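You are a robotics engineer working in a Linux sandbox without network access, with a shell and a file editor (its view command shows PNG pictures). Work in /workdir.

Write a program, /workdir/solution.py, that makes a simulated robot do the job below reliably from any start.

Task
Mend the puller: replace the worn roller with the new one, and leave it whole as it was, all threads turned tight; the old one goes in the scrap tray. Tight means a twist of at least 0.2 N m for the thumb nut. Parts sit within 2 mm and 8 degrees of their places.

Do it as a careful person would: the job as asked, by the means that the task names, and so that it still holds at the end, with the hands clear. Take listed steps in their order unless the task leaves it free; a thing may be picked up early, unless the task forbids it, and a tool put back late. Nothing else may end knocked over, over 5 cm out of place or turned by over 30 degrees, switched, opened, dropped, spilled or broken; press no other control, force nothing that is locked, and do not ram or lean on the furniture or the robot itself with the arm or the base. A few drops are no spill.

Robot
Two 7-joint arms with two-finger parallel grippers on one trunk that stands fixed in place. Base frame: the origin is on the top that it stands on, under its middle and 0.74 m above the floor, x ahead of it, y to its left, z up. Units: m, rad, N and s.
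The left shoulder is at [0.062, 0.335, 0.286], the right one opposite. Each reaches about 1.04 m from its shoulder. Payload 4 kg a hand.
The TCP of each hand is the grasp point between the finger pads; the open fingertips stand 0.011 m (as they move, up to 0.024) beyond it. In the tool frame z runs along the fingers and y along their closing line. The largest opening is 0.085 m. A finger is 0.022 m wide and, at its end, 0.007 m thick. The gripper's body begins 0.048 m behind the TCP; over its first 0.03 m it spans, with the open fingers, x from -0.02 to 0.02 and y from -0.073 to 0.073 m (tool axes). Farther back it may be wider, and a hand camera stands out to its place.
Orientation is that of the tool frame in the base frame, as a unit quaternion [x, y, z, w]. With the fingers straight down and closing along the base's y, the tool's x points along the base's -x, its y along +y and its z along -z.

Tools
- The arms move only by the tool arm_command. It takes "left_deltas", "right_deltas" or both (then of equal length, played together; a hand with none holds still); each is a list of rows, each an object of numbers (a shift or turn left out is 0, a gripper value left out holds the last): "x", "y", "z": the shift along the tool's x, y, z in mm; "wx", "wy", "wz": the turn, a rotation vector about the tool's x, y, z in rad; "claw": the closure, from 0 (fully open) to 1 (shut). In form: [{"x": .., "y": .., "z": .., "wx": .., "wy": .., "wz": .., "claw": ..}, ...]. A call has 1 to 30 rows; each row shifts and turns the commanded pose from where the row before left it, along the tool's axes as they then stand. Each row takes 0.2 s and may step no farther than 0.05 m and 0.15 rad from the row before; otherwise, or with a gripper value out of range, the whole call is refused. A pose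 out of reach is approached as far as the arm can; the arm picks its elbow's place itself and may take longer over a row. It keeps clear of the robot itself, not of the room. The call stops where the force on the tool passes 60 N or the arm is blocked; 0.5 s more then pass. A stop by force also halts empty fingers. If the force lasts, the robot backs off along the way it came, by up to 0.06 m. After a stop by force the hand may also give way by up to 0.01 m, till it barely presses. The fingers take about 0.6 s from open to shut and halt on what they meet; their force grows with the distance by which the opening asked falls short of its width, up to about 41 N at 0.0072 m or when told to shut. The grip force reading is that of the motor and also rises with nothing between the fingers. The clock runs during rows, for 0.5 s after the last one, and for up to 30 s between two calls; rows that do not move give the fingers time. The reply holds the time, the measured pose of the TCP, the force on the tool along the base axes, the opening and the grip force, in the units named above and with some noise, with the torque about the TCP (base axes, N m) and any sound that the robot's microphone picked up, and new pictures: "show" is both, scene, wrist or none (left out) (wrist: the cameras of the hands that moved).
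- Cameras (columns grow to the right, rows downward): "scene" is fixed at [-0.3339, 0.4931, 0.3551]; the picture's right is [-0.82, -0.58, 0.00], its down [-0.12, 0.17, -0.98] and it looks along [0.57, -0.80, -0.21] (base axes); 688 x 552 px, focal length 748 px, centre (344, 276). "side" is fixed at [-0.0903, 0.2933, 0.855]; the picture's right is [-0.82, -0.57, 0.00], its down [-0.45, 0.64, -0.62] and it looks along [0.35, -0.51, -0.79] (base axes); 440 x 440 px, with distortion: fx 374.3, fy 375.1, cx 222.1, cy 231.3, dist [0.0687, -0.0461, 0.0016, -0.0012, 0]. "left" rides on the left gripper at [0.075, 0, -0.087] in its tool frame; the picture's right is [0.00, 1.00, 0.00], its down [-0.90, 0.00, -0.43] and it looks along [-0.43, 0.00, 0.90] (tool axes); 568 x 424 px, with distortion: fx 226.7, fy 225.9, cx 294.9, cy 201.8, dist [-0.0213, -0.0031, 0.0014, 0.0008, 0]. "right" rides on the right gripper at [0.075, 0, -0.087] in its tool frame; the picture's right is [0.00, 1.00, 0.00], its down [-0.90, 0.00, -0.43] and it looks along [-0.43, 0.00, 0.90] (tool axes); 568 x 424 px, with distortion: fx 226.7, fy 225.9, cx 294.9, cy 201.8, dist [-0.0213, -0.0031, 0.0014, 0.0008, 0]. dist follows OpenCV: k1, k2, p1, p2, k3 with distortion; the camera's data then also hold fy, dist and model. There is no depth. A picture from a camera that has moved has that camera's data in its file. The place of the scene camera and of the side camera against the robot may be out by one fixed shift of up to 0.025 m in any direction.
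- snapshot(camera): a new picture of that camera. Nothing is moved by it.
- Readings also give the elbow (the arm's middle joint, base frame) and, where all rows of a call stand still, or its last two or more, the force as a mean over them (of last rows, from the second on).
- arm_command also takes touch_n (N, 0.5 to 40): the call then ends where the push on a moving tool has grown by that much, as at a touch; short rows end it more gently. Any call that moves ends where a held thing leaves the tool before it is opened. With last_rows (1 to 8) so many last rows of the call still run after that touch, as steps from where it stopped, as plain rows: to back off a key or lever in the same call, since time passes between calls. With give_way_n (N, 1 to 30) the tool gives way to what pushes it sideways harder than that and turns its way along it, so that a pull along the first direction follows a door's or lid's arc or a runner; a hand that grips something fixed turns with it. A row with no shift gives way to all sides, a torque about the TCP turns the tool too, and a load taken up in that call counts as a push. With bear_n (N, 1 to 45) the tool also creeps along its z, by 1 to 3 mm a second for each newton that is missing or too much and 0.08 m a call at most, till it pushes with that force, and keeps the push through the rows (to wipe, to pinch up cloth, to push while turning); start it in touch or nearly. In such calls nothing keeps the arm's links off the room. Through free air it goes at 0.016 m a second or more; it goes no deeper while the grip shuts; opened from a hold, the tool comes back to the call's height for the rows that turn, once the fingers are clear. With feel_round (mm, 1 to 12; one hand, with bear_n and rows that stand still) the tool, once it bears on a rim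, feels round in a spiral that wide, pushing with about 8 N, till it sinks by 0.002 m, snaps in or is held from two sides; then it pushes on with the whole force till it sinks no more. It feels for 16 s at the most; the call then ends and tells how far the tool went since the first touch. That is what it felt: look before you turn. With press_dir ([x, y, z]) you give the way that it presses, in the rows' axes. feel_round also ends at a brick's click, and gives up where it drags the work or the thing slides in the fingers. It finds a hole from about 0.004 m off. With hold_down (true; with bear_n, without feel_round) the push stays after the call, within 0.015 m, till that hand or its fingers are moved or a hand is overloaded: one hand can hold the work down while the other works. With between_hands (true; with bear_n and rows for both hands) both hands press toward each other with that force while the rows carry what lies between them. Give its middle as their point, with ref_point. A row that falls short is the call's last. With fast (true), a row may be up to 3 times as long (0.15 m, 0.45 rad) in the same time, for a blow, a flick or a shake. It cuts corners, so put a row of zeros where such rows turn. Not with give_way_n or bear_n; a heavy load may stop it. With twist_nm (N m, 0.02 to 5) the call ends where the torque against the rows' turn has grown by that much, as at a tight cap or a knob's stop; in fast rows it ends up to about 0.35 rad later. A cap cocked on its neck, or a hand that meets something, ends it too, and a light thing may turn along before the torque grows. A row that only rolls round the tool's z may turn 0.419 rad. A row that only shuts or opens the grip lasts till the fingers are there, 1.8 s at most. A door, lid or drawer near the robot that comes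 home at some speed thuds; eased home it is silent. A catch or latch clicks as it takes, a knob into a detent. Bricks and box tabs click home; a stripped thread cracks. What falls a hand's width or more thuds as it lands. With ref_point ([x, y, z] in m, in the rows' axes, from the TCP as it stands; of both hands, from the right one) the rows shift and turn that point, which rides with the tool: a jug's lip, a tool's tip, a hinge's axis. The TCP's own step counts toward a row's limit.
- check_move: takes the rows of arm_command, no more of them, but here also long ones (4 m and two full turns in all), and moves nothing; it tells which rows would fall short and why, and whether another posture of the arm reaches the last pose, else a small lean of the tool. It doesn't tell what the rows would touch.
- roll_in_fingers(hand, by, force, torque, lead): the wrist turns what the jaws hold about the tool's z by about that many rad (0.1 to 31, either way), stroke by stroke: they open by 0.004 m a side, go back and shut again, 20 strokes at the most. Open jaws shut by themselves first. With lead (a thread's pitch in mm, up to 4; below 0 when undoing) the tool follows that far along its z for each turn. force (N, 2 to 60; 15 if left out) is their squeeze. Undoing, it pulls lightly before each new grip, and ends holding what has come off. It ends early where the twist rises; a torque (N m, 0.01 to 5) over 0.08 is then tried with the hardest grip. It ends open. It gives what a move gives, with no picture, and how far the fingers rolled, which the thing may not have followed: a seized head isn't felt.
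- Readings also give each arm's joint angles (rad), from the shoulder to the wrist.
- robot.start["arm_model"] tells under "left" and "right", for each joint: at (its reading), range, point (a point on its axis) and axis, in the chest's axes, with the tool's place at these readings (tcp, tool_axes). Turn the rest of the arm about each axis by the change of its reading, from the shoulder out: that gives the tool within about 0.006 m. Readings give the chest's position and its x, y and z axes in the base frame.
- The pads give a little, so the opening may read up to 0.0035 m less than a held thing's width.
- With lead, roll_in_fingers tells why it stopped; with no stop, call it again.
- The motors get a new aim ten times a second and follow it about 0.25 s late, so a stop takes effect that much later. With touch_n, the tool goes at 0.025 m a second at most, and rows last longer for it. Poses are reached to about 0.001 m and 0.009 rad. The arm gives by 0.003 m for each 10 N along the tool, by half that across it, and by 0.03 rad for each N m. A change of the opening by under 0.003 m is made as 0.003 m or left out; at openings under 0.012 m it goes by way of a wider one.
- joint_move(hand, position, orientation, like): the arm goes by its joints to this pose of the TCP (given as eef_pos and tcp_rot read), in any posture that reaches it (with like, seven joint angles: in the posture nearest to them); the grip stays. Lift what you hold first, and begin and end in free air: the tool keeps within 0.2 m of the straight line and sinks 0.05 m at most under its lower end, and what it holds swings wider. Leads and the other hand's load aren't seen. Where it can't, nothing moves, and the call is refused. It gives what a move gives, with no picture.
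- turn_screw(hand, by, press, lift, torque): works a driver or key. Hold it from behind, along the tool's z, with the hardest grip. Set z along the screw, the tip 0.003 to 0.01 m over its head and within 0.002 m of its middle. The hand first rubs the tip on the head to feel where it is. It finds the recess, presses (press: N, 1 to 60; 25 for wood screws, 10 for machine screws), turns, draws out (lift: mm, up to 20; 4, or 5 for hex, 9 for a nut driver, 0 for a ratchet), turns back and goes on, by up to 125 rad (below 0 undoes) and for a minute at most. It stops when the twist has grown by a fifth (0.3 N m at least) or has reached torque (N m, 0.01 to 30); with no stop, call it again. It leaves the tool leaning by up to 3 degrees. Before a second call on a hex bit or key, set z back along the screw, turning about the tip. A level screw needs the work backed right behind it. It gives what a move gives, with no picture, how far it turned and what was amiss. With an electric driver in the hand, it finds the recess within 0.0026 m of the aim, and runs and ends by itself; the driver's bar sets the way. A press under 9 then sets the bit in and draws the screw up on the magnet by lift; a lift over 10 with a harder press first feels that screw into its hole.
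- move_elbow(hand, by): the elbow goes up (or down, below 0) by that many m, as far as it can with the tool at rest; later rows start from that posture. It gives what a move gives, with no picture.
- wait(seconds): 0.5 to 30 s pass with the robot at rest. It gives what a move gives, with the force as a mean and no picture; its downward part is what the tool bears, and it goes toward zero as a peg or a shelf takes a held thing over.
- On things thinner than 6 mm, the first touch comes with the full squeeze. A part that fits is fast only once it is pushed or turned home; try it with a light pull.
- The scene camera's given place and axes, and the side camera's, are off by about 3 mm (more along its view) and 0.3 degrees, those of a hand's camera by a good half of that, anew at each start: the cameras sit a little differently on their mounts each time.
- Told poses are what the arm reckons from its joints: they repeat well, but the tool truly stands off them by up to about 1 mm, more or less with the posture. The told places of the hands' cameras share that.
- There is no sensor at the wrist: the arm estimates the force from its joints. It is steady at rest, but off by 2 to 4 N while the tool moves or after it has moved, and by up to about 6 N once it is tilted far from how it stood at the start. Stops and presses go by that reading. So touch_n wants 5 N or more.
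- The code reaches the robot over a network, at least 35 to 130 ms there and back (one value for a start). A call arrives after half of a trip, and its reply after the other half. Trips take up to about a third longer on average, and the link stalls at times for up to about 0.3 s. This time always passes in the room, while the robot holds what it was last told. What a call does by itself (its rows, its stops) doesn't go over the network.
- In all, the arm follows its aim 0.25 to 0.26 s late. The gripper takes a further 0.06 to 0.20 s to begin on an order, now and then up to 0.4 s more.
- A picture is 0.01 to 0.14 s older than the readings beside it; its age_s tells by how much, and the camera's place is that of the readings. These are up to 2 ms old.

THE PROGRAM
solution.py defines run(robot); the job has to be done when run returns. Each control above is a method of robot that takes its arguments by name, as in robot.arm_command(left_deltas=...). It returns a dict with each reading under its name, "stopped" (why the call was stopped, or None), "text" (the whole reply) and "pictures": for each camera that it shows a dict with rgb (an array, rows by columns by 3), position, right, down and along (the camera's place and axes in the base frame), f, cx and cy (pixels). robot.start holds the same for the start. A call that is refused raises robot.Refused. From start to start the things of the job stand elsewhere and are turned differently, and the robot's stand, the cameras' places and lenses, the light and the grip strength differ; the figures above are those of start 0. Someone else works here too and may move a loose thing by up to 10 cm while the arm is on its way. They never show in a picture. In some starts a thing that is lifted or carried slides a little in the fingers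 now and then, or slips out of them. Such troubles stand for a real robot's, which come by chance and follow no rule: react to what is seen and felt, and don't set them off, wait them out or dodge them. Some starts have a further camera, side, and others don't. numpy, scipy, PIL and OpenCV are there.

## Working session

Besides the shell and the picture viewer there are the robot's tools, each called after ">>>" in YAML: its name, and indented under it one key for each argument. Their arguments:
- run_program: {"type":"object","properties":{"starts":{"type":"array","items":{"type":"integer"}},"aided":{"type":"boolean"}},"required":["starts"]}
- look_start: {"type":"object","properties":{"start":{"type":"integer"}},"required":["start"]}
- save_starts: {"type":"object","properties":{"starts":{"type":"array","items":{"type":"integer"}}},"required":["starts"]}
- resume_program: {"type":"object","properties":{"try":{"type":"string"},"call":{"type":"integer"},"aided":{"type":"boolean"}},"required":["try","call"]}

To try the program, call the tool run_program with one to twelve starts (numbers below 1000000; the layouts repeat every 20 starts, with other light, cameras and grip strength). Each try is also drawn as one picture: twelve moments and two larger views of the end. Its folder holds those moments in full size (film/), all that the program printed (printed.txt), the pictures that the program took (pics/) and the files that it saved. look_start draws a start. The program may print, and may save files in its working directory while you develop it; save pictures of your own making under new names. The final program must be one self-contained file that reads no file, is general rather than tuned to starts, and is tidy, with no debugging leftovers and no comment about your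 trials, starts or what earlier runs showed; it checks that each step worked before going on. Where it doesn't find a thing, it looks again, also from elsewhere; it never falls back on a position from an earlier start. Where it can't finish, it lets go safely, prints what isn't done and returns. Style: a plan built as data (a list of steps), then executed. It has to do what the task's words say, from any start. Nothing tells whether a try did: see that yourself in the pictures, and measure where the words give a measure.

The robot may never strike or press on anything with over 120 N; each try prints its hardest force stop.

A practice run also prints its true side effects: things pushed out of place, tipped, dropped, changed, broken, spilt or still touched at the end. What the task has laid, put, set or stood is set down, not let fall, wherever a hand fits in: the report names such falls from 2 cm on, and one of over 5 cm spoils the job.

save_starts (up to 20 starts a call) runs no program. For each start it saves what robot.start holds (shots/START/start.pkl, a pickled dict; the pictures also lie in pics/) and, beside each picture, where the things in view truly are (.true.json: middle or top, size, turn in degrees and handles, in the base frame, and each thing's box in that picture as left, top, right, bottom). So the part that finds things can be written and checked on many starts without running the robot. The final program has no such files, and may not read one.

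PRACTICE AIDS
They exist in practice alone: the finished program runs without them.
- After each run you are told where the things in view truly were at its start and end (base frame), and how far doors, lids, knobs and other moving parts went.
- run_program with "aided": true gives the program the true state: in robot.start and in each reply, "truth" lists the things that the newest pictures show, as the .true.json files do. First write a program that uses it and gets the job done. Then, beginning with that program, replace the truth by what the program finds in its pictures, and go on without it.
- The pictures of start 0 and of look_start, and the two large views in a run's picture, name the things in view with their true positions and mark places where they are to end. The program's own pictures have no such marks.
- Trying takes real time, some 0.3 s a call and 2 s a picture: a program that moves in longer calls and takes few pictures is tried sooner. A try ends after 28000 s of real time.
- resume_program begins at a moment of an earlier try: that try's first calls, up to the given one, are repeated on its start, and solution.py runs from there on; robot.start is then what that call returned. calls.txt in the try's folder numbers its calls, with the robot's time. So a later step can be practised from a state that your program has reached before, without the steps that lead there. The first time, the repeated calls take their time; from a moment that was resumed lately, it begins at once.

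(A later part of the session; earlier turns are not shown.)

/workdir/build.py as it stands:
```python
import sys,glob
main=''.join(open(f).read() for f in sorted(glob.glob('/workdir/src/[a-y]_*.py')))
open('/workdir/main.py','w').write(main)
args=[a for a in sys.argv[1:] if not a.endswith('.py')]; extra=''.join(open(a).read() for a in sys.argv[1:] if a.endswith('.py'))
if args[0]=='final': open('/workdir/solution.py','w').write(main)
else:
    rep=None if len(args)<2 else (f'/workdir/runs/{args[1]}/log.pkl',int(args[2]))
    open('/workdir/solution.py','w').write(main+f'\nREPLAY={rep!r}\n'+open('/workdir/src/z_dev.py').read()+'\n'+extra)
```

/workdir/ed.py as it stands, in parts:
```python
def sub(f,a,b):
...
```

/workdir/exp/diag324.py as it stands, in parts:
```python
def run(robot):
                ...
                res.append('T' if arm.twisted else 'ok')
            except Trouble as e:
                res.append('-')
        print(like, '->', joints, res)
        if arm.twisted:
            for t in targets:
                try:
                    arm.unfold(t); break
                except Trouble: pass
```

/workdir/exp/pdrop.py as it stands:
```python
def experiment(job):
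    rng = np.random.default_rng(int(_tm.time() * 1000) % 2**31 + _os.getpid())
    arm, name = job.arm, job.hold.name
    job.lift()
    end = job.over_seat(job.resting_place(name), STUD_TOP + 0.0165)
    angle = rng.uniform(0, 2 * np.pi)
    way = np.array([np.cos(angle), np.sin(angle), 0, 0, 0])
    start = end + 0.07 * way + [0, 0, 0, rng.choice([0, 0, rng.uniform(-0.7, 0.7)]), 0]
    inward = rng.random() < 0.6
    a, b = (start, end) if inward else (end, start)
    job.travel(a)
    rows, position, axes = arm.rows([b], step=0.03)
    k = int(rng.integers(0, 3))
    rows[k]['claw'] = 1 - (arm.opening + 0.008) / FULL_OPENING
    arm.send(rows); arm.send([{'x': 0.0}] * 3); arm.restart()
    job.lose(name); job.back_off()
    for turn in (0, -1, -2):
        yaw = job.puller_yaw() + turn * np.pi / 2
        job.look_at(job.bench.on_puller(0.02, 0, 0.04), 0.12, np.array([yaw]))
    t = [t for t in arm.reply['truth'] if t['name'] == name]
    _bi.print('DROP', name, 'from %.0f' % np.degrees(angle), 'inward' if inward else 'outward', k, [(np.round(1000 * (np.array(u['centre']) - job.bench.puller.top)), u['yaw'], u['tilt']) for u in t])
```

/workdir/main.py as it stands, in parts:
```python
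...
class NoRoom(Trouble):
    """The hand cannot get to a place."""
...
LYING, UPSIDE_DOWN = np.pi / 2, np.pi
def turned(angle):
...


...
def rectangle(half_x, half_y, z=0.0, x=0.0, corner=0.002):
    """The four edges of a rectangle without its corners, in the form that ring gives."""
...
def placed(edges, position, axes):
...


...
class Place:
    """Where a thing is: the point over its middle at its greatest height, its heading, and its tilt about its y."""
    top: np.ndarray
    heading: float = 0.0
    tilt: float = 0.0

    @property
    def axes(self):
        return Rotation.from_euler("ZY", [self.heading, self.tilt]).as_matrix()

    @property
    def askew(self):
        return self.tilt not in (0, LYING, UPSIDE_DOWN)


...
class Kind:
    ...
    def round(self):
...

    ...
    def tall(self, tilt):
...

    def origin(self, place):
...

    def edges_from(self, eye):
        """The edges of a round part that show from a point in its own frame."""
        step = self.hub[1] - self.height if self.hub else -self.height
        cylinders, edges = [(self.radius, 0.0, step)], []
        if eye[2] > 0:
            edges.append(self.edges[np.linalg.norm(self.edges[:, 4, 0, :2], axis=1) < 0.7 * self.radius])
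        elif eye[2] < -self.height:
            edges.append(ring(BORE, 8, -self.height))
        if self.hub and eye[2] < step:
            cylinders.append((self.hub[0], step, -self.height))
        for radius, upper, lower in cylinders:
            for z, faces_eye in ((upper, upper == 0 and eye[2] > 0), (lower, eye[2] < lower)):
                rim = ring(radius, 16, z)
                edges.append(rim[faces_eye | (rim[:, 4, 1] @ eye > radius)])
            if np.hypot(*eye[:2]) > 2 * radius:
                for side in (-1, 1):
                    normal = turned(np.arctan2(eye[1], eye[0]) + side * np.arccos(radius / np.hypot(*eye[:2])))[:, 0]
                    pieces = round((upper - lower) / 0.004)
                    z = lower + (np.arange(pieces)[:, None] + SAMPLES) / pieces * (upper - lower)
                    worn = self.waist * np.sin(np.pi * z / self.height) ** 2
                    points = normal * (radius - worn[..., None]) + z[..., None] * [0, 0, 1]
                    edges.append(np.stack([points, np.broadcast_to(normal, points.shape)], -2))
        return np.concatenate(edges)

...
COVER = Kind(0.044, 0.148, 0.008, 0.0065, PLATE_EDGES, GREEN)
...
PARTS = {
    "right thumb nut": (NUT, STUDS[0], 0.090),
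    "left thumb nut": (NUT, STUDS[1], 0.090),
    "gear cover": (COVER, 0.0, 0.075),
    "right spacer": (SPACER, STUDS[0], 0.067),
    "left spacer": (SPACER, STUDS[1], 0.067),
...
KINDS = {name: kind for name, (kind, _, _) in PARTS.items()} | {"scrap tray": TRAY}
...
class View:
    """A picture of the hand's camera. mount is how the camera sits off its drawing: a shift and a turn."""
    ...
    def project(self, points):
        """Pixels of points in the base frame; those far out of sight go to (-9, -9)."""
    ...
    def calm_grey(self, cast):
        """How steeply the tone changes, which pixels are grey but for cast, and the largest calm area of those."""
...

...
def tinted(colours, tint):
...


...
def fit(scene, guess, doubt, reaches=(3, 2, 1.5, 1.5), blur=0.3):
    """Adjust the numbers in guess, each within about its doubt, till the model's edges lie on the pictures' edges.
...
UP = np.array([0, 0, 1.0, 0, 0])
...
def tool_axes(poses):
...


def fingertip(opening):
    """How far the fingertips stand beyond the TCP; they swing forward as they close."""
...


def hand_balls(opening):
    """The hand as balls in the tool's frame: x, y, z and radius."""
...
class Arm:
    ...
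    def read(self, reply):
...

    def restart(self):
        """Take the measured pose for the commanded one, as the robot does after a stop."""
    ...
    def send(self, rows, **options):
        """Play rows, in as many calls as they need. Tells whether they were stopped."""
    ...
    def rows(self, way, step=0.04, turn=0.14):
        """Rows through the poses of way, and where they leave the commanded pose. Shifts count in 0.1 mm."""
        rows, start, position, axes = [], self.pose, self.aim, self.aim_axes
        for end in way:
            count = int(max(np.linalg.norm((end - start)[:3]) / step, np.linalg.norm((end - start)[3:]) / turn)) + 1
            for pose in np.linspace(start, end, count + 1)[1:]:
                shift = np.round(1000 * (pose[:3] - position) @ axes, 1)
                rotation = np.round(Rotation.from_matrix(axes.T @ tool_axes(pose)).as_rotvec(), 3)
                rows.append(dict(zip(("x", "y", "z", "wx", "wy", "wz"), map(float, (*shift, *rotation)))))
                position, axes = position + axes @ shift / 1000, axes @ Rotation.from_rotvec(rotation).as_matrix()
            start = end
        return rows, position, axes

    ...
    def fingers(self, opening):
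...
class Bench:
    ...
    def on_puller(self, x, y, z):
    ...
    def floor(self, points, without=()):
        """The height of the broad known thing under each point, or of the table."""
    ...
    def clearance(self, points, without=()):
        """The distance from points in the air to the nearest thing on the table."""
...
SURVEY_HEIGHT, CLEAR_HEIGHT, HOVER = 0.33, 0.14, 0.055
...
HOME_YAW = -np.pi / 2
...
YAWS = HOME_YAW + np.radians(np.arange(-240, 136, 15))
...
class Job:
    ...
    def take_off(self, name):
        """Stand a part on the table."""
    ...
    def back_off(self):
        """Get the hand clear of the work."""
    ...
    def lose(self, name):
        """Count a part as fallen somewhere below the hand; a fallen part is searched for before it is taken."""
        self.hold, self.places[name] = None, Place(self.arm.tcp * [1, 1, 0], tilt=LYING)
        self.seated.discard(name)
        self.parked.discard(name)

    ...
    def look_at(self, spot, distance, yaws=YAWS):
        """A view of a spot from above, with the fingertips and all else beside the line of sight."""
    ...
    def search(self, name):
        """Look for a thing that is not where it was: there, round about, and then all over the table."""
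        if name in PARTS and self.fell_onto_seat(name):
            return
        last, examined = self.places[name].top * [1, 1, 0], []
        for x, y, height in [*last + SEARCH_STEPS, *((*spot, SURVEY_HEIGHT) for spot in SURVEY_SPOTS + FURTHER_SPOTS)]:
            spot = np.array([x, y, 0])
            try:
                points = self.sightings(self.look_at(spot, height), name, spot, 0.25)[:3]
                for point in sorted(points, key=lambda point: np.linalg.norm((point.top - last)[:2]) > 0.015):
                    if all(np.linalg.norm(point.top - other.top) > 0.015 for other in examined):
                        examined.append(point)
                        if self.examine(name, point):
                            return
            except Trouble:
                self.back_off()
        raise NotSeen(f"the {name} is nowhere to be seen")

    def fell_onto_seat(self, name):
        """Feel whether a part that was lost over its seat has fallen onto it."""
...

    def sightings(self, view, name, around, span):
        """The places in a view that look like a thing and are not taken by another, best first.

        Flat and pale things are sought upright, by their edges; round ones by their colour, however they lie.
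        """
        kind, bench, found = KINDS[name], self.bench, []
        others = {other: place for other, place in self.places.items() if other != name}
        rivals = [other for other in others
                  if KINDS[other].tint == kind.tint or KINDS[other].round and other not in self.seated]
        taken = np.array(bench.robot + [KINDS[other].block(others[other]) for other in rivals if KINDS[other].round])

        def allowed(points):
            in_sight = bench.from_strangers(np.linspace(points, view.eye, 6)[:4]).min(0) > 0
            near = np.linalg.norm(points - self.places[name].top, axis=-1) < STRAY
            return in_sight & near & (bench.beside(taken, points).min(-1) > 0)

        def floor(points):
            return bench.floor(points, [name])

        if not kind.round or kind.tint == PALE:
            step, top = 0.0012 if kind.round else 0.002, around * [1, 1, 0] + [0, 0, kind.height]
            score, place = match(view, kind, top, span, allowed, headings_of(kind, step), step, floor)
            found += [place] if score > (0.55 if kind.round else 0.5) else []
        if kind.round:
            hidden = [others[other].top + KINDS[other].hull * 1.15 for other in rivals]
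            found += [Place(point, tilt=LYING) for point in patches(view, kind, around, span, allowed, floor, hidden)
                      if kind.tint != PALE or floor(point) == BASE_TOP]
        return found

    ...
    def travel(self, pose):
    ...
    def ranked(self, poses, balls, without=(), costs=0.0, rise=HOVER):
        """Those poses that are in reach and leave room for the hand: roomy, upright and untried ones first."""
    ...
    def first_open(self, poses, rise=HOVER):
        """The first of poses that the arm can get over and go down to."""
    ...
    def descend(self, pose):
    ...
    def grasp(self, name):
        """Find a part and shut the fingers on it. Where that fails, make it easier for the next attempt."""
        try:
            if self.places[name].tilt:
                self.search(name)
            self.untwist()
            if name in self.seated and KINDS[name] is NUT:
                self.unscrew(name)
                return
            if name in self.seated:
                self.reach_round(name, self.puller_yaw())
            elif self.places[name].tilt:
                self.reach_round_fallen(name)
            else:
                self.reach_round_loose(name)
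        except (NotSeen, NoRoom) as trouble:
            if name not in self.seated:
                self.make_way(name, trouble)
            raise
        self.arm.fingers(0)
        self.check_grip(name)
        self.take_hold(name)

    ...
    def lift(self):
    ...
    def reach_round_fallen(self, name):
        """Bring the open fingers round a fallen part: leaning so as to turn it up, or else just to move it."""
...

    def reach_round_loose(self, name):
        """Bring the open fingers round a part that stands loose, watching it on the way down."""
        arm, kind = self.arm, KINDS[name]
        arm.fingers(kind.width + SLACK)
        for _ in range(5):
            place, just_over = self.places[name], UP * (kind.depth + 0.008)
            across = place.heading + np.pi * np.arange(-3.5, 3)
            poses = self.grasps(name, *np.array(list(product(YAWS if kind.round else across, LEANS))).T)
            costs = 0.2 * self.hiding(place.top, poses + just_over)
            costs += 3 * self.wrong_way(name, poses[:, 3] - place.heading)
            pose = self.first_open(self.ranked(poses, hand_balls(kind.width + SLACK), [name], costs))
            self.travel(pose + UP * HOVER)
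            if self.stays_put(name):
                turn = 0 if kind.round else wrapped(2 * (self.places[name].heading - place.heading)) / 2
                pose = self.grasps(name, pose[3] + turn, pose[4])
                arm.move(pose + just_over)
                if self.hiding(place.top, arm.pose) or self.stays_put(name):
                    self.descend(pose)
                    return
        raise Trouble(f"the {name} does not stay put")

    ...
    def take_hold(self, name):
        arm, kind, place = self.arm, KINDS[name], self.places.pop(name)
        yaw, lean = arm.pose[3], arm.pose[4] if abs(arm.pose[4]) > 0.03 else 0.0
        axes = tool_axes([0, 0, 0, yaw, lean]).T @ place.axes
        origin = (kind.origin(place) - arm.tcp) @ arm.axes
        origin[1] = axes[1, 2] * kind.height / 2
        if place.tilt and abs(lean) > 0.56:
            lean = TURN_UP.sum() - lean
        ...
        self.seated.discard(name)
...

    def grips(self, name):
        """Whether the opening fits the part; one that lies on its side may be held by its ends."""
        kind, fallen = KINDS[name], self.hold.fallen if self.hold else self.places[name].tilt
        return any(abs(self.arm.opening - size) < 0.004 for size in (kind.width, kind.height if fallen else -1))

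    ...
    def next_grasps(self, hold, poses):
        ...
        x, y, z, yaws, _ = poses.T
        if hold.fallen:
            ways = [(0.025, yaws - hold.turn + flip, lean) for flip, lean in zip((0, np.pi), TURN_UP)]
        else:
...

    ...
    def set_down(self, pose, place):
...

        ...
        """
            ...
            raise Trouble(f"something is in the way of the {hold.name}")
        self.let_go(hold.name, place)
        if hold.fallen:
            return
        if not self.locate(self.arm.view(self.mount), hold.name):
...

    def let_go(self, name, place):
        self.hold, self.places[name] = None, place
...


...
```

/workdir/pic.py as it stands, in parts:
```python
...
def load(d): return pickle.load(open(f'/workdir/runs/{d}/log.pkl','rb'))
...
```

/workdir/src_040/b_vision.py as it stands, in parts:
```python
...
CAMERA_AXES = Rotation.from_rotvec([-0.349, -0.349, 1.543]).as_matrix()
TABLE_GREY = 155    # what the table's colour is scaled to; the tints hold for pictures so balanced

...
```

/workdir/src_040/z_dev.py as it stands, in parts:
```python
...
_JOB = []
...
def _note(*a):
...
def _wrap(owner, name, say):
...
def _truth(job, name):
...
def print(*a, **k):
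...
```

>>> resume_program:
  try: "039_start324"
  call: 235
  aided: true

```text
start 324: the program ran to its end; ended at 473 s after 3 calls; force stops 0; side effects: none; picture: runs/041_start324/film.png
truly, at the start (base frame, m): roller middle [0.205, -0.077, 0.015], turned 161.0 degrees; knurled wheel middle [0.24, 0.058, 0.029], turned -90.0 degrees; bearing plate middle [0.24, 0.075, 0.049], turned -90.0 degrees; large gear middle [0.24, 0.09, 0.058], turned -90.0 degrees; gear cover middle [0.24, 0.075, 0.071], turned -90.0 degrees; thumb nut middle [0.24, 0.135, 0.082], turned -90.0 degrees; thumb nut middle [0.24, 0.015, 0.082], turned -90.0 degrees; worn roller middle [0.24, 0.09, 0.029], turned -90.0 degrees; scrap top [0.337, -0.182, 0.004], turned -87.0 degrees; elastic puller leaflet middle [0.518, -0.076, 0.133], turned -86.0 degrees; scrap tray middle [0.337, -0.182, 0.014], turned -87.0 degrees; tension unit leaflet middle [0.529, 0.535, 0.133], turned -90.0 degrees
truly, at the end (base frame, m): roller middle [0.24, 0.09, 0.029], turned 162.0 degrees; knurled wheel middle [0.24, 0.058, 0.029], turned -90.0 degrees; bearing plate middle [0.281, 0.144, 0.043], turned -103.0 degrees; large gear middle [0.161, 0.225, 0.005], turned -81.0 degrees; small gear middle [0.142, 0.153, 0.005], turned -90.0 degrees; gear cover middle [0.143, 0.046, 0.004], turned -90.0 degrees; spacer middle [0.344, 0.179, 0.007], turned -104.0 degrees; thumb nut middle [0.188, 0.179, 0.008], turned 55.0 degrees; thumb nut middle [0.315, -0.054, 0.008], turned 54.0 degrees; worn roller middle [0.335, -0.181, 0.019], turned -135.0 degrees; scrap top [0.337, -0.182, 0.004], turned -87.0 degrees; scrap tray middle [0.337, -0.182, 0.014], turned -87.0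 degrees; elastic puller leaflet middle [0.518, -0.076, 0.133], turned -86.0 degrees; tension unit leaflet middle [0.529, 0.535, 0.133], turned -90.0 degrees
CRASH "solution.py", line 1285, in carry
    self.arm.move(pose, step)
    ~~~~~~~~~~~~~^^^^^^^^^^^^
  File "solution.py", line 581, in move
    raise Trouble(self.reply["stopped"])
<run_path>.Trouble: stopped in row 5 (right hand): the held thing left the tool; the commanded pose is now the measured one
```

```bash
cd /workdir && cp final_040.py solution.py && ls runs | tail -3
```

```text
040_start346
040_start347
041_start324
```

```bash
cd /workdir && sed -n 105,107p runs/039_start324/notes.txt | cut -c1-120; python3 - <<'EOF'
s=open('exp/pdrop.py').read()
a=s.index("    job.travel(a)"); b=s.index("    job.lose(name)")
body=s[a:b]
s=s[:a]+"    k = -1\n    try:\n"+''.join('    '+l+'\n' for l in body.splitlines())+"    except Trouble: pass\n"+s[b:]
s=s.replace("    arm, name = job.arm, job.hold.name\n    job.lift()\n","    arm, name = job.arm, job.hold.name\n    job.lift()\n")
open('exp/pdrop.py','w').write(s)
EOF
python3 build.py dev 039_start324 176 exp/pdrop.py
```

```text
[170 t359] STEP take_off bearing plate
[175 t367]   hold bearing plate [ 0.4  0.  14.7] lean 0 op 0.0439 grip 42.2
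[177 t369]   best [386.  205.6  22.7] [-90.   0.] of 1404
```

>>> resume_program:
  try: "039_start324"
  call: 176
  aided: true

```text
start 324: the program ran to its end; ended at 415 s after 16 calls; force stops 0; side effects: none; picture: runs/042_start324/film.png
truly, at the start (base frame, m): roller middle [0.205, -0.077, 0.015], turned 161.0 degrees; knurled wheel middle [0.24, 0.058, 0.029], turned -90.0 degrees; bearing plate middle [0.24, 0.075, 0.049], turned -90.0 degrees; large gear middle [0.24, 0.09, 0.058], turned -90.0 degrees; gear cover middle [0.24, 0.075, 0.071], turned -90.0 degrees; thumb nut middle [0.24, 0.135, 0.082], turned -90.0 degrees; thumb nut middle [0.24, 0.015, 0.082], turned -90.0 degrees; worn roller middle [0.24, 0.09, 0.029], turned -90.0 degrees; scrap top [0.337, -0.182, 0.004], turned -87.0 degrees; elastic puller leaflet middle [0.518, -0.076, 0.133], turned -86.0 degrees; scrap tray middle [0.337, -0.182, 0.014], turned -87.0 degrees; tension unit leaflet middle [0.529, 0.535, 0.133], turned -90.0 degrees
truly, at the end (base frame, m): roller middle [0.205, -0.077, 0.015], turned 161.0 degrees; knurled wheel middle [0.24, 0.058, 0.029], turned -90.0 degrees; bearing plate middle [0.089, 0.069, 0.004], turned -91.0 degrees; large gear middle [0.161, 0.225, 0.005], turned -81.0 degrees; small gear middle [0.141, 0.153, 0.005], turned -91.0 degrees; gear cover middle [0.141, 0.045, 0.004], turned -91.0 degrees; spacer middle [0.323, 0.189, 0.007], turned -90.0 degrees; thumb nut middle [0.188, 0.179, 0.008], turned 55.0 degrees; thumb nut middle [0.315, -0.054, 0.008], turned 54.0 degrees; worn roller middle [0.24, 0.09, 0.029], turned -90.0 degrees; scrap top [0.337, -0.182, 0.004], turned -87.0 degrees; scrap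 tray middle [0.337, -0.182, 0.014], turned -87.0 degrees; elastic puller leaflet middle [0.518, -0.076, 0.133], turned -86.0 degrees; tension unit leaflet middle [0.529, 0.535, 0.133], turned -90.0 degrees
DROP bearing plate from 181 outward 0 [(array([-151.,   -5.,    4.]), -91.0, 0)]
```

>>> resume_program:
  try: "039_start324"
  call: 176
  aided: true

```text
start 324: the program ran to its end; ended at 415 s after 16 calls; force stops 0; side effects: none; picture: runs/043_start324/film.png
truly, at the start (base frame, m): roller middle [0.205, -0.077, 0.015], turned 161.0 degrees; knurled wheel middle [0.24, 0.058, 0.029], turned -90.0 degrees; bearing plate middle [0.24, 0.075, 0.049], turned -90.0 degrees; large gear middle [0.24, 0.09, 0.058], turned -90.0 degrees; gear cover middle [0.24, 0.075, 0.071], turned -90.0 degrees; thumb nut middle [0.24, 0.135, 0.082], turned -90.0 degrees; thumb nut middle [0.24, 0.015, 0.082], turned -90.0 degrees; worn roller middle [0.24, 0.09, 0.029], turned -90.0 degrees; scrap top [0.337, -0.182, 0.004], turned -87.0 degrees; elastic puller leaflet middle [0.518, -0.076, 0.133], turned -86.0 degrees; scrap tray middle [0.337, -0.182, 0.014], turned -87.0 degrees; tension unit leaflet middle [0.529, 0.535, 0.133], turned -90.0 degrees
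truly, at the end (base frame, m): roller middle [0.205, -0.077, 0.015], turned 161.0 degrees; knurled wheel middle [0.24, 0.058, 0.029], turned -91.0 degrees; bearing plate middle [0.283, 0.02, 0.039], turned -75.0 degrees; large gear middle [0.161, 0.225, 0.005], turned -81.0 degrees; small gear middle [0.142, 0.153, 0.005], turned -90.0 degrees; gear cover middle [0.143, 0.046, 0.004], turned -90.0 degrees; spacer middle [0.269, -0.072, 0.007], turned -90.0 degrees; spacer middle [0.323, 0.189, 0.007], turned -90.0 degrees; thumb nut middle [0.188, 0.179, 0.008], turned 55.0 degrees; thumb nut middle [0.316, -0.057, 0.008], turned 49.0 degrees; worn roller middle [0.24, 0.09, 0.029], turned -90.0 degrees; scrap top [0.337, -0.182, 0.004], turned -87.0 degrees; scrap tray middle [0.337, -0.182, 0.014], turned -87.0 degrees; elastic puller leaflet middle [0.518, -0.076, 0.133], turned -86.0 degrees; tension unit leaflet middle [0.529, 0.535, 0.133], turned -90.0 degrees
DROP bearing plate from 292 outward 2 [(array([ 43., -54.,  39.]), -75.0, 141)]
```

>>> resume_program:
  try: "039_start324"
  call: 176
  aided: true

```text
start 324: the program ran to its end; ended at 409 s after 16 calls; force stops 0; side effects: none; picture: runs/044_start324/film.png
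truly, at the start (base frame, m): roller middle [0.205, -0.077, 0.015], turned 161.0 degrees; knurled wheel middle [0.24, 0.058, 0.029], turned -90.0 degrees; bearing plate middle [0.24, 0.075, 0.049], turned -90.0 degrees; large gear middle [0.24, 0.09, 0.058], turned -90.0 degrees; gear cover middle [0.24, 0.075, 0.071], turned -90.0 degrees; thumb nut middle [0.24, 0.135, 0.082], turned -90.0 degrees; thumb nut middle [0.24, 0.015, 0.082], turned -90.0 degrees; worn roller middle [0.24, 0.09, 0.029], turned -90.0 degrees; scrap top [0.337, -0.182, 0.004], turned -87.0 degrees; elastic puller leaflet middle [0.518, -0.076, 0.133], turned -86.0 degrees; scrap tray middle [0.337, -0.182, 0.014], turned -87.0 degrees; tension unit leaflet middle [0.529, 0.535, 0.133], turned -90.0 degrees
truly, at the end (base frame, m): roller middle [0.205, -0.077, 0.015], turned 161.0 degrees; knurled wheel middle [0.24, 0.058, 0.029], turned -90.0 degrees; bearing plate middle [0.157, 0.064, 0.015], turned -67.0 degrees; large gear middle [0.161, 0.225, 0.005], turned -81.0 degrees; small gear middle [0.142, 0.153, 0.005], turned -90.0 degrees; gear cover middle [0.143, 0.045, 0.004], turned -90.0 degrees; spacer middle [0.269, -0.072, 0.007], turned -90.0 degrees; spacer middle [0.323, 0.189, 0.007], turned -90.0 degrees; thumb nut middle [0.188, 0.179, 0.008], turned 55.0 degrees; thumb nut middle [0.315, -0.054, 0.008], turned 54.0 degrees; worn roller middle [0.24, 0.09, 0.029], turned -90.0 degrees; scrap top [0.337, -0.182, 0.004], turned -87.0 degrees; scrap tray middle [0.337, -0.182, 0.014], turned -87.0 degrees; elastic puller leaflet middle [0.518, -0.076, 0.133], turned -86.0 degrees; tension unit leaflet middle [0.529, 0.535, 0.133], turned -90.0 degrees
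DROP bearing plate from 181 outward 1 [(array([-83., -10.,  15.]), -67.0, 4)]
```

>>> resume_program:
  try: "039_start324"
  call: 176
  aided: true

```text
start 324: the program ran to its end; ended at 408 s after 16 calls; force stops 0; side effects: none; picture: runs/045_start324/film.png
truly, at the start (base frame, m): roller middle [0.205, -0.077, 0.015], turned 161.0 degrees; knurled wheel middle [0.24, 0.058, 0.029], turned -90.0 degrees; bearing plate middle [0.24, 0.075, 0.049], turned -90.0 degrees; large gear middle [0.24, 0.09, 0.058], turned -90.0 degrees; gear cover middle [0.24, 0.075, 0.071], turned -90.0 degrees; thumb nut middle [0.24, 0.135, 0.082], turned -90.0 degrees; thumb nut middle [0.24, 0.015, 0.082], turned -90.0 degrees; worn roller middle [0.24, 0.09, 0.029], turned -90.0 degrees; scrap top [0.337, -0.182, 0.004], turned -87.0 degrees; elastic puller leaflet middle [0.518, -0.076, 0.133], turned -86.0 degrees; scrap tray middle [0.337, -0.182, 0.014], turned -87.0 degrees; tension unit leaflet middle [0.529, 0.535, 0.133], turned -90.0 degrees
truly, at the end (base frame, m): roller middle [0.205, -0.077, 0.015], turned 161.0 degrees; knurled wheel middle [0.24, 0.058, 0.029], turned -90.0 degrees; bearing plate middle [0.267, 0.018, 0.033], turned -94.0 degrees; large gear middle [0.161, 0.225, 0.005], turned -81.0 degrees; small gear middle [0.142, 0.153, 0.005], turned -90.0 degrees; gear cover middle [0.143, 0.046, 0.004], turned -90.0 degrees; spacer middle [0.269, -0.072, 0.007], turned -90.0 degrees; spacer middle [0.323, 0.189, 0.007], turned -90.0 degrees; thumb nut middle [0.188, 0.179, 0.008], turned 55.0 degrees; thumb nut middle [0.315, -0.054, 0.008], turned 54.0 degrees; worn roller middle [0.24, 0.09, 0.029], turned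 -90.0 degrees; scrap top [0.337, -0.182, 0.004], turned -87.0 degrees; scrap tray middle [0.337, -0.182, 0.014], turned -87.0 degrees; elastic puller leaflet middle [0.518, -0.076, 0.133], turned -86.0 degrees; tension unit leaflet middle [0.529, 0.535, 0.133], turned -90.0 degrees
DROP bearing plate from 332 outward 2 [(array([ 27., -56.,  33.]), -94.0, 140)]
```

>>> resume_program:
  try: "039_start324"
  call: 176
  aided: true

```text
start 324: the program ran to its end; ended at 408 s after 17 calls; force stops 0; side effects: none; picture: runs/046_start324/film.png
truly, at the start (base frame, m): roller middle [0.205, -0.077, 0.015], turned 161.0 degrees; knurled wheel middle [0.24, 0.058, 0.029], turned -90.0 degrees; bearing plate middle [0.24, 0.075, 0.049], turned -90.0 degrees; large gear middle [0.24, 0.09, 0.058], turned -90.0 degrees; gear cover middle [0.24, 0.075, 0.071], turned -90.0 degrees; thumb nut middle [0.24, 0.135, 0.082], turned -90.0 degrees; thumb nut middle [0.24, 0.015, 0.082], turned -90.0 degrees; worn roller middle [0.24, 0.09, 0.029], turned -90.0 degrees; scrap top [0.337, -0.182, 0.004], turned -87.0 degrees; elastic puller leaflet middle [0.518, -0.076, 0.133], turned -86.0 degrees; scrap tray middle [0.337, -0.182, 0.014], turned -87.0 degrees; tension unit leaflet middle [0.529, 0.535, 0.133], turned -90.0 degrees
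truly, at the end (base frame, m): roller middle [0.205, -0.077, 0.015], turned 161.0 degrees; knurled wheel middle [0.24, 0.058, 0.029], turned -90.0 degrees; bearing plate middle [0.267, 0.086, 0.035], turned -91.0 degrees; large gear middle [0.161, 0.225, 0.005], turned -81.0 degrees; small gear middle [0.142, 0.153, 0.005], turned -90.0 degrees; gear cover middle [0.143, 0.046, 0.004], turned -90.0 degrees; spacer middle [0.269, -0.072, 0.007], turned -90.0 degrees; spacer middle [0.323, 0.189, 0.007], turned -90.0 degrees; thumb nut middle [0.188, 0.179, 0.008], turned 55.0 degrees; thumb nut middle [0.315, -0.054, 0.008], turned 54.0 degrees; worn roller middle [0.24, 0.09, 0.029], turned -90.0 degrees; scrap top [0.337, -0.182, 0.004], turned -87.0 degrees; scrap tray middle [0.337, -0.182, 0.014], turned -87.0 degrees; elastic puller leaflet middle [0.518, -0.076, 0.133], turned -86.0 degrees; tension unit leaflet middle [0.529, 0.535, 0.133], turned -90.0 degrees
DROP bearing plate from 30 inward 2 [(array([27., 12., 35.]), -91.0, 63)]
```

>>> resume_program:
  try: "039_start324"
  call: 176
  aided: true

```text
start 324: the program ran to its end; ended at 408 s after 17 calls; force stops 0; side effects: none; picture: runs/047_start324/film.png
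truly, at the start (base frame, m): roller middle [0.205, -0.077, 0.015], turned 161.0 degrees; knurled wheel middle [0.24, 0.058, 0.029], turned -90.0 degrees; bearing plate middle [0.24, 0.075, 0.049], turned -90.0 degrees; large gear middle [0.24, 0.09, 0.058], turned -90.0 degrees; gear cover middle [0.24, 0.075, 0.071], turned -90.0 degrees; thumb nut middle [0.24, 0.135, 0.082], turned -90.0 degrees; thumb nut middle [0.24, 0.015, 0.082], turned -90.0 degrees; worn roller middle [0.24, 0.09, 0.029], turned -90.0 degrees; scrap top [0.337, -0.182, 0.004], turned -87.0 degrees; elastic puller leaflet middle [0.518, -0.076, 0.133], turned -86.0 degrees; scrap tray middle [0.337, -0.182, 0.014], turned -87.0 degrees; tension unit leaflet middle [0.529, 0.535, 0.133], turned -90.0 degrees
truly, at the end (base frame, m): roller middle [0.205, -0.077, 0.015], turned 161.0 degrees; knurled wheel middle [0.24, 0.058, 0.029], turned -90.0 degrees; bearing plate middle [0.177, 0.081, 0.009], turned -90.0 degrees; large gear middle [0.161, 0.225, 0.005], turned -81.0 degrees; small gear middle [0.142, 0.153, 0.005], turned -90.0 degrees; gear cover middle [0.139, 0.045, 0.004], turned -88.0 degrees; spacer middle [0.269, -0.072, 0.007], turned -90.0 degrees; spacer middle [0.323, 0.189, 0.007], turned -90.0 degrees; thumb nut middle [0.188, 0.179, 0.008], turned 55.0 degrees; thumb nut middle [0.315, -0.054, 0.008], turned 54.0 degrees; worn roller middle [0.24, 0.09, 0.029], turned -90.0 degrees; scrap top [0.337, -0.182, 0.004], turned -87.0 degrees; scrap tray middle [0.337, -0.182, 0.014], turned -87.0 degrees; elastic puller leaflet middle [0.518, -0.076, 0.133], turned -86.0 degrees; tension unit leaflet middle [0.529, 0.535, 0.133], turned -90.0 degrees
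DROP bearing plate from 190 inward 1 [(array([-63.,   7.,   9.]), -90.0, 11)]
```

```bash
cd /workdir && python3 - <<'EOF'
from ed import *
sub(A,'''    """Where a thing is: the point over its middle at its greatest height, its heading, and its tilt about its y."""
    top: np.ndarray
    heading: float = 0.0
    tilt: float = 0.0

    @property
    def axes(self):
        return Rotation.from_euler("ZY", [self.heading, self.tilt]).as_matrix()
''','''    """Where a thing is: the point over its middle at its greatest height, its heading, and its tilt about its y.

    A plate may also be pitched about its x.
    """
    top: np.ndarray
    heading: float = 0.0
    tilt: float = 0.0
    pitch: float = 0.0

    @property
    def axes(self):
        return Rotation.from_euler("ZXY", [self.heading, self.pitch, self.tilt]).as_matrix()
''')
open('src/b_vision.py','a').write('''

def plate_corners(kind, numbers, eye):
    """For rows of a plate's middle, heading, pitch and tilt: the corners of the face towards eye, and of the other."""
    x, y, z = np.moveaxis(Rotation.from_euler("ZXY", numbers[:, 3:]).as_matrix(), -1, 0)
    middle = numbers[:, :3]
    x, z = (axis * np.sign(((eye - middle) * axis).sum(-1, keepdims=True)) for axis in (x, z))
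    signs = [(1, -1, 1), (1, 1, 1), (-1, 1, 1), (-1, -1, 1), (1, -1, -1), (1, 1, -1)]
    halves = np.array(signs) * [kind.width, kind.length, kind.height] / 2
    return middle[:, None] + halves @ np.stack([x, y, z], 1)


def plate_scorer(view, kind, blur):
    """A function that tells, for rows as plate_corners takes them, how well lines and colour fit a plate there."""
    tone = np.log(cv2.GaussianBlur(view.rgb, (0, 0), 0.8) + 20)
    slope = (cv2.Sobel(tone, -1, 1, 0) + 1j * cv2.Sobel(tone, -1, 0, 1)) / 8
    energy = (abs(slope) ** 2).mean(-1).astype(np.float32) + 1e-9
    sharp = np.clip(2 * (1 - 0.8 * cv2.GaussianBlur(energy, (0, 0), 3) / energy), 0, 1)
    lines = blur ** 0.7 * ndimage.gaussian_filter((slope ** 2).mean(-1) / (energy + 0.015 ** 2) * sharp, blur)
    tint = cv2.GaussianBlur(tinted(view.rgb, kind.tint).astype(np.float32), (0, 0), blur)
    shown = np.zeros(tint.shape, np.float32)
    shown[2:int(view.project(view.tcp + view.tool @ [0.013, 0, 0.025])[1]), 2:-2] = 1
    lines, tint = (lines * shown).astype(np.complex64), tint * shown + 0.5 * (1 - shown)

    def along(layer, start, end, count):
        spots = start[:, None] + (end - start)[:, None] * ((np.arange(count) + 0.5) / count) + (0.5 + 0.5j)
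        rows, columns = (part.astype(int).clip(0, size - 1) for part, size in zip((spots.imag, spots.real), tint.shape))
        return layer[rows, columns].mean(1)

    def score(numbers):
        a, b, c, d, e, f = (view.project(plate_corners(kind, numbers, view.eye)) @ [1, 1j]).T
        sides = [-(along(lines, start, end, count) * np.exp(-2j * np.angle(end - start))).real
                 for start, end, count in ((a, b, 8), (d, c, 8), (e, f, 8), (a, d, 3), (b, c, 3))]
        face = sum(along(tint, a + share * (d - a), b + share * (c - b), 5) for share in (0.2, 0.8)) / 2
        return np.array([0.2, 0.3, 0.2, 0.15, 0.15]) @ sides * np.clip(face / 0.8, 0, 1) * (a != b) * (c != d)

    return score


def plate_aslant(views, kind, spot, heading):
    """How a plate lies near a spot, in whatever attitude: a search that narrows down, and a fit to its edges.

    Gives a Place and the share of edges met.
    """
    chance = np.random.default_rng(0)
    numbers = chance.normal([*spot[:2], 0, heading, 0, 0], [0.06, 0.06, 0, 0.45, 0.17, 0], (1_000_000, 6))
    numbers[:, 5] = chance.uniform(-LYING, LYING, len(numbers))
    numbers[:, 2] = (kind.tall(numbers[:, 5]) + kind.length * abs(np.sin(numbers[:, 4]))) / 2
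    numbers[:, 2] += chance.exponential(0.018, len(numbers))
    for blur, keep in ((4, 3000), (3, 1000), (2, 500), (1.5, 300), (1, 100), (1, 12)):
        scorers = [plate_scorer(view, kind, blur) for view in views]
        scores = np.concatenate([sum(score(some) for score in scorers) for some in np.array_split(numbers, 40)])
        numbers = numbers[np.argsort(-scores)[:20 * keep]]
        _, firsts = np.unique(np.rint(numbers / [0.01, 0.02, 0.01, 0.1, 0.1, 0.4]), axis=0, return_index=True)
        best = numbers[np.sort(firsts)[:keep]]
        spread = blur * np.array([0.0008, 0.0016, 0.0008, 0.01, 0.01, 0.04])
        numbers = np.vstack([best, chance.normal(np.repeat(best, 200_000 // max(keep, 1000), 0), spread)])

    def fitted(guess):
        axes = Rotation.from_euler("ZXY", guess[3:]).as_matrix()
        shapes = []
        for view in views:
            x, _, z = np.sign((view.eye - guess[:3]) @ axes)
            far_side = rectangle(kind.width / 2, kind.length / 2, -z * kind.height / 2)
            shapes.append(np.concatenate([placed(kind.edges, [0, 0, z * kind.height / 2], np.eye(3)),
                                          far_side[far_side[:, 4, 1, 0] == x]]))

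        def scene(numbers):
            axes = Rotation.from_euler("ZXY", numbers[3:]).as_matrix()
            return [(view, placed(edges, numbers[:3], axes)) for view, edges in zip(views, shapes)]

        return fit(scene, guess, [0.003] * 3 + [0.05, 0.05, 0.15], (4, 3, 2, 1.5))

    (x, y, z, heading, pitch, tilt), share = max(map(fitted, best), key=lambda result: result[1])
    return Place(np.array([x, y, z + kind.tall(tilt) / 2]), heading, tilt, pitch), share
''')
EOF
python3 build.py final >/dev/null; cp final_040.py solution.py
cat > t_aslant.py <<'EOF'
import sys, pickle, time, re, numpy as np, cv2
from multiprocessing import Pool
import main as M
np.set_printoptions(suppress=True, precision=1, linewidth=200)
def views_of(run, idx=None):
    D = pickle.load(open(f'runs/{run}/log.pkl', 'rb')); L = D['log']
    def view(i, mount, gains):
        p = L[i][2]['pictures']['right']; p = dict(p, rgb=cv2.imdecode(p['rgb'], 1))
        return M.View(p, np.array(L[i][2]['right_eef_pos']), mount, gains)
    pics = [i for i, l in enumerate(L) if l[2].get('pictures')]
    v = view(pics[0], np.zeros(6), np.ones(3)); gains = M.TABLE_GREY / np.median(v.rgb[v.calm_grey(0.5)[2]], axis=0)
    fits = [(float(m[0]), np.array(m[1].split(), float) / 1000) for m in re.findall(r'fit (\S+) \[(.*)\]', open(f'runs/{run}/notes.txt').read())[:2]]
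    mount = max(fits, key=lambda f: f[0])[1][3:]
    idx = idx or pics[-3:]
    return [view(i, mount, gains) for i in idx], [t for t in L[idx[-1]][2]['truth'] if t['name'] == 'bearing plate'][0]
def one(a):
    run, idx, kind = a
    views, t = views_of(run, idx); t0 = time.process_time()
    place, share = M.plate_aslant(views, getattr(M, kind), np.array(t['centre']) + [-0.04, 0.03, 0], 0.0)
    mid = place.top - [0, 0, M.COVER.tall(place.tilt) / 2]
    ims = []
    for v in views:
        im = cv2.resize(v.rgb.astype(np.uint8)[:300, 100:480, ::-1], None, fx=1, fy=1).copy()
        c = v.project(M.plate_corners(M.COVER, np.array([[*mid, place.heading, place.pitch, place.tilt]]), v.eye))[0] - [100, 0]
        cv2.polylines(im, [np.rint(c[:4]).astype(np.int32)], True, (255, 0, 255), 1); ims.append(im)
    print(run, kind, 'share %.2f' % share, mid * 1000, np.degrees([place.heading, place.pitch, place.tilt]), '| truth', np.array(t['centre']) * 1000, t['yaw'] + 90, t['tilt'], '%.0f s' % (time.process_time() - t0), flush=True)
    return np.hstack(ims)
if __name__ == '__main__':
    jobs = [(f'04{n}_start324', None, 'BEARING_PLATE') for n in range(2, 8)] + [('039_start324', [248, 259, 262], 'BEARING_PLATE')]
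    with Pool(4) as p: ims = p.map(one, jobs)
    cv2.imwrite('v/aslant.png', np.vstack(ims[1:5]))
EOF
nproc; OMP_NUM_THREADS=1 timeout 550 python3 t_aslant.py
```

```text
2
042_start324 BEARING_PLATE share 0.57 [201.4  82.1  -1.1] [  1.3  -5.5 -64.4] | truth [89. 69.  4.] -1.0 0 16 s
043_start324 BEARING_PLATE share 0.75 [282.6  19.   38.7] [ 14.8  18.7 -34.3] | truth [283.  20.  39.] 15.0 141 16 s
045_start324 BEARING_PLATE share 0.85 [266.6  16.8  32.9] [-4.   3.6 38.9] | truth [267.  18.  33.] -4.0 140 16 s
044_start324 BEARING_PLATE share 0.82 [156.3  63.6  14.6] [23.3 -1.8 -3.9] | truth [157.  64.  15.] 23.0 4 16 s
047_start324 BEARING_PLATE share 0.78 [177.6  80.5  10. ] [-0.6  0.8 16.8] | truth [177.  81.   9.] 0.0 11 15 s
039_start324 BEARING_PLATE share 0.58 [409.   18.2  22.3] [11.3 18.3 69.4] | truth [274.  88.  33.] 0.0 130 15 s
046_start324 BEARING_PLATE share 0.85 [266.4  85.2  35.6] [-1.5  0.1 62.5] | truth [267.  86.  35.] -1.0 63 15 s
```

View /workdir/v/aslant.png

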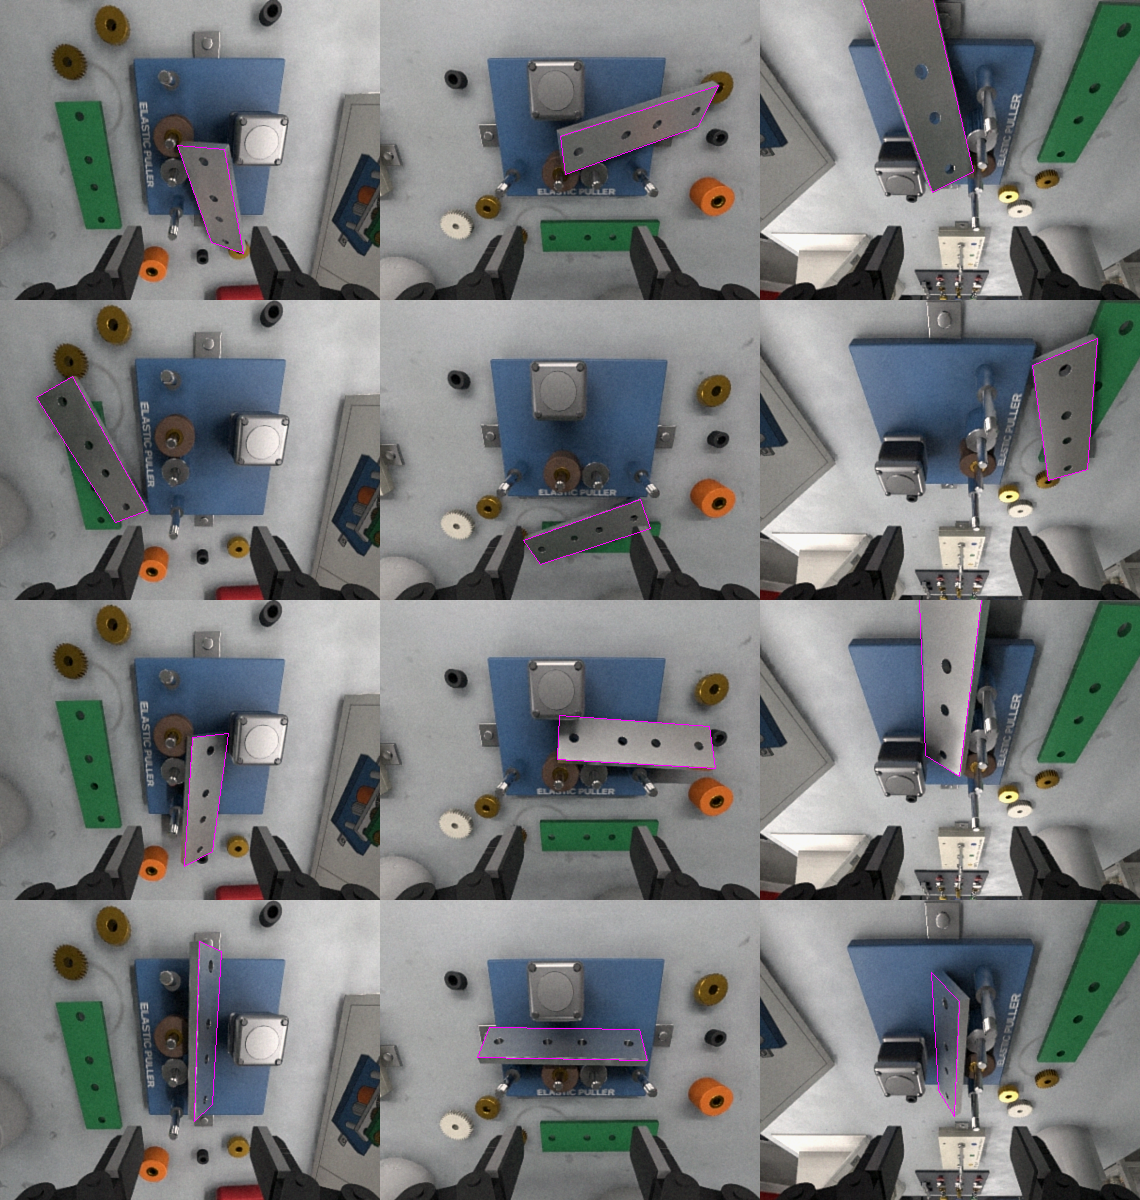

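```bash
cd /workdir && python3 - <<'EOF'
from ed import *
sub(B,'''    chance = np.random.default_rng(0)
    numbers = chance.normal(''','''    numbers = CHANCE.normal(''')
s=open('src/b_vision.py').read().replace('chance.','CHANCE.'); open('src/b_vision.py','w').write(s)
sub(B,'''TABLE_GREY = 155''','''CHANCE = np.random.default_rng(0)
TABLE_GREY = 155''')
sub(B,"np.clip(face / 0.8, 0, 1) * (a != b)","np.clip(face / 0.5, 0, 1) * (a != b)")
sub(C,'''                rotation = np.round(Rotation.from_matrix(axes.T @ tool_axes(pose)).as_rotvec(), 3)
''','''                rotation = Rotation.from_matrix(axes.T @ tool_axes(pose)).as_rotvec()
                rotation = np.round(rotation / max(1, np.linalg.norm(rotation) / (turn + 0.008)), 3)
''')
sub(D,'''        self.hold, self.places[name] = None, Place(self.arm.tcp * [1, 1, 0], tilt=LYING)
''','''        self.hold, self.places[name] = None, Place(self.arm.tcp * [1, 1, 0], self.arm.pose[3] - HOME_YAW, LYING)
''')
sub(D,'''        if name in PARTS and self.fell_onto_seat(name):
            return
''','''        if name in PARTS and (self.fell_onto_seat(name) or not KINDS[name].round and self.lies_aslant(name)):
            return
''')
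sub(D,'''    def sightings(self, view, name, around, span):''','''    def lies_aslant(self, name):
        """Look from three sides where a plate was lost. Tells whether it is there, propped up on something."""
        kind, lost, views = KINDS[name], self.places[name], []
        for yaw in HOME_YAW - np.radians([0, 90, 180]):
            try:
                views.append(self.look_at(lost.top + [0, 0, 0.03], 0.13, YAWS[np.cos(YAWS - yaw) > 0.8]))
            except Trouble:
                self.back_off()
        if len(views) < 2:
            return False
        place, share = plate_aslant(views, kind, lost.top, lost.heading)
        highest = (kind.origin(place) + kind.hull @ place.axes.T)[:, 2].max()
        if share < 0.66 or highest < self.bench.floor(place.top, [name]) + kind.height + 0.004:
            return False
        self.places[name] = place
        return True

    def sightings(self, view, name, around, span):''')
sub(D,'''            elif self.places[name].tilt:
                self.reach_round_fallen(name)
            else:
                self.reach_round_loose(name)
''','''            elif not self.places[name].tilt:
                self.reach_round_loose(name)
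            elif KINDS[name].round:
                self.reach_round_fallen(name)
            else:
                self.reach_round_aslant(name)
''')
sub(D,'''    def reach_round_loose(self, name):''','''    def reach_round_aslant(self, name):
        """Bring the open fingers round a plate that lies aslant: down to its lower edge, or less far if it is steep."""
        kind, place, choices = KINDS[name], self.places[name], []
        tall, across = kind.tall(place.tilt), turned(place.heading)[:, 0]
        section = rectangle(kind.width / 2, kind.height / 2, corner=0)[..., 0, [0, 2, 1]].reshape(-1, 3) @ place.axes.T
        alongs, yaws = np.array(list(product(np.linspace(-0.048, 0.048, 25), np.pi * np.arange(-3.5, 3)))).T
        middles = place.top - [0, 0, tall / 2] + np.outer(alongs, place.axes[:, 1])
        for depth in (tall - 0.002, 0.022, 0.014)[:1 if abs(np.sin(place.tilt)) < 0.55 else 3]:
            spread = section[section[:, 2] > tall / 2 - depth] @ across
            poses = np.column_stack([middles + across * (spread.min() + spread.max()) / 2, place.heading + yaws, 0 * yaws])
            poses[:, 2] = (poses[:, 2] + tall / 2 - depth).clip(0.0015) + fingertip(np.ptp(spread))
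            opening = np.ptp(spread) + 0.008
            poses = self.ranked(poses, hand_balls(opening), [name], 30 * abs(alongs))
            if len(poses):
                choices.append((np.linalg.norm((poses[0, :3] - place.top)[:2]) - depth / 2, opening, poses))
        if not choices:
            raise NoRoom(f"there is no room round the {name}")
        _, opening, poses = min(choices, key=lambda choice: choice[0])
        self.arm.fingers(opening)
        pose = self.first_open(poses)
        self.travel(pose + UP * HOVER)
        self.descend(pose)

    def reach_round_loose(self, name):''')
sub(D,'''        yaw, lean = arm.pose[3], arm.pose[4] if abs(arm.pose[4]) > 0.03 else 0.0
''','''        if place.tilt and not kind.round:
            place = kind.squeezed(place, arm.opening)
        yaw, lean = arm.pose[3], arm.pose[4] if abs(arm.pose[4]) > 0.03 else 0.0
''')
sub(A,'''    def edges_from(self, eye):''','''    def squeezed(self, place, opening):
        """How a plate that lay aslant has turned on its lower edge, when it leaves the fingers that opening."""
        tilts = np.sign(place.tilt) * np.linspace(0.01, LYING, 30)
        tilt = tilts[abs(self.tall(tilts - np.sign(tilts) * LYING) - opening).argmin()]
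        return Place(place.top + [0, 0, self.tall(tilt) - self.tall(place.tilt)], place.heading, tilt, place.pitch)

    def edges_from(self, eye):''')
sub(D,'''        """Whether the opening fits the part; one that lies on its side may be held by its ends."""
        kind, fallen = KINDS[name], self.hold.fallen if self.hold else self.places[name].tilt
''','''        """Whether the opening fits the part; a fallen one may be held by its ends, and a plate also aslant."""
        kind, fallen = KINDS[name], self.hold.fallen if self.hold else self.places[name].tilt
        if fallen and not kind.round and kind.height < self.arm.opening < kind.width:
            return True
''')
sub(D,'''        if hold.fallen:
            ways = [(0.025,''','''        if hold.fallen and KINDS[hold.name].round:
            ways = [(0.025,''')
sub(D,'''        self.let_go(hold.name, place)
        if hold.fallen:
''','''        if not KINDS[hold.name].round and self.arm.opening < KINDS[hold.name].width / 2:
            self.lay_down()
        self.let_go(hold.name, place)
        if hold.fallen:
''')
sub(D,'''    def let_go(self, name, place):''','''    def lay_down(self):
        """Lean a plate that stands on its edge to the roomier side and let it slide off the fingers."""
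        arm = self.arm
        sides = arm.tcp + [0, 0, 0.18] + np.outer([0.08, -0.08], arm.axes[:, 1])
        lean = (0.14, -0.14)[self.bench.clearance(sides).argmax()]
        rows = [{"z": float(min(0, 1000 * arm.tcp[2] - 36))}] + [{"wx": lean}] * 3 + [{"claw": 0.65}]
        arm.send(rows + [{"z": -10.0}] * 4 + [{"wx": -lean}] * 3)
        arm.restart()

    def let_go(self, name, place):''')
EOF
cat > exp/prec.py <<'EOF'
_wrap(None, 'plate_aslant', lambda r, *a: _note('   aslant %.2f' % r[1], r[0].top * 1000, np.degrees([r[0].heading, r[0].pitch, r[0].tilt]), _truth(_JOB[0], 'bearing plate')))
def experiment(job):
    name = job.hold.name if job.hold else 'bearing plate'
    if job.hold:
        job.arm.read(job.arm.robot.r.start); job.arm.restart(); job.lose(name)
        job.places[name] = Place(job.bench.on_puller(-0.021, 0, 0), 0.0, LYING)
    for n in range(4):
        try:
            job.take_off(name); _bi.print('RECOVERED after', n); break
        except Trouble as t:
            _bi.print('trouble', t, t.detour); job.back_off()
EOF
python3 build.py dev 039_start324 239 exp/prec.py; awk 'length>120 {print FILENAME": "FNR}' src/[a-d]*.py; wc -l runs/046_start324/calls.txt; tail -1 runs/046_start324/calls.txt; tail -1 runs/045_start324/calls.txt
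```

```text
src/d_job.py: 709
193 runs/046_start324/calls.txt
193 408.2 s arm_command
192 408.4 s arm_command
```

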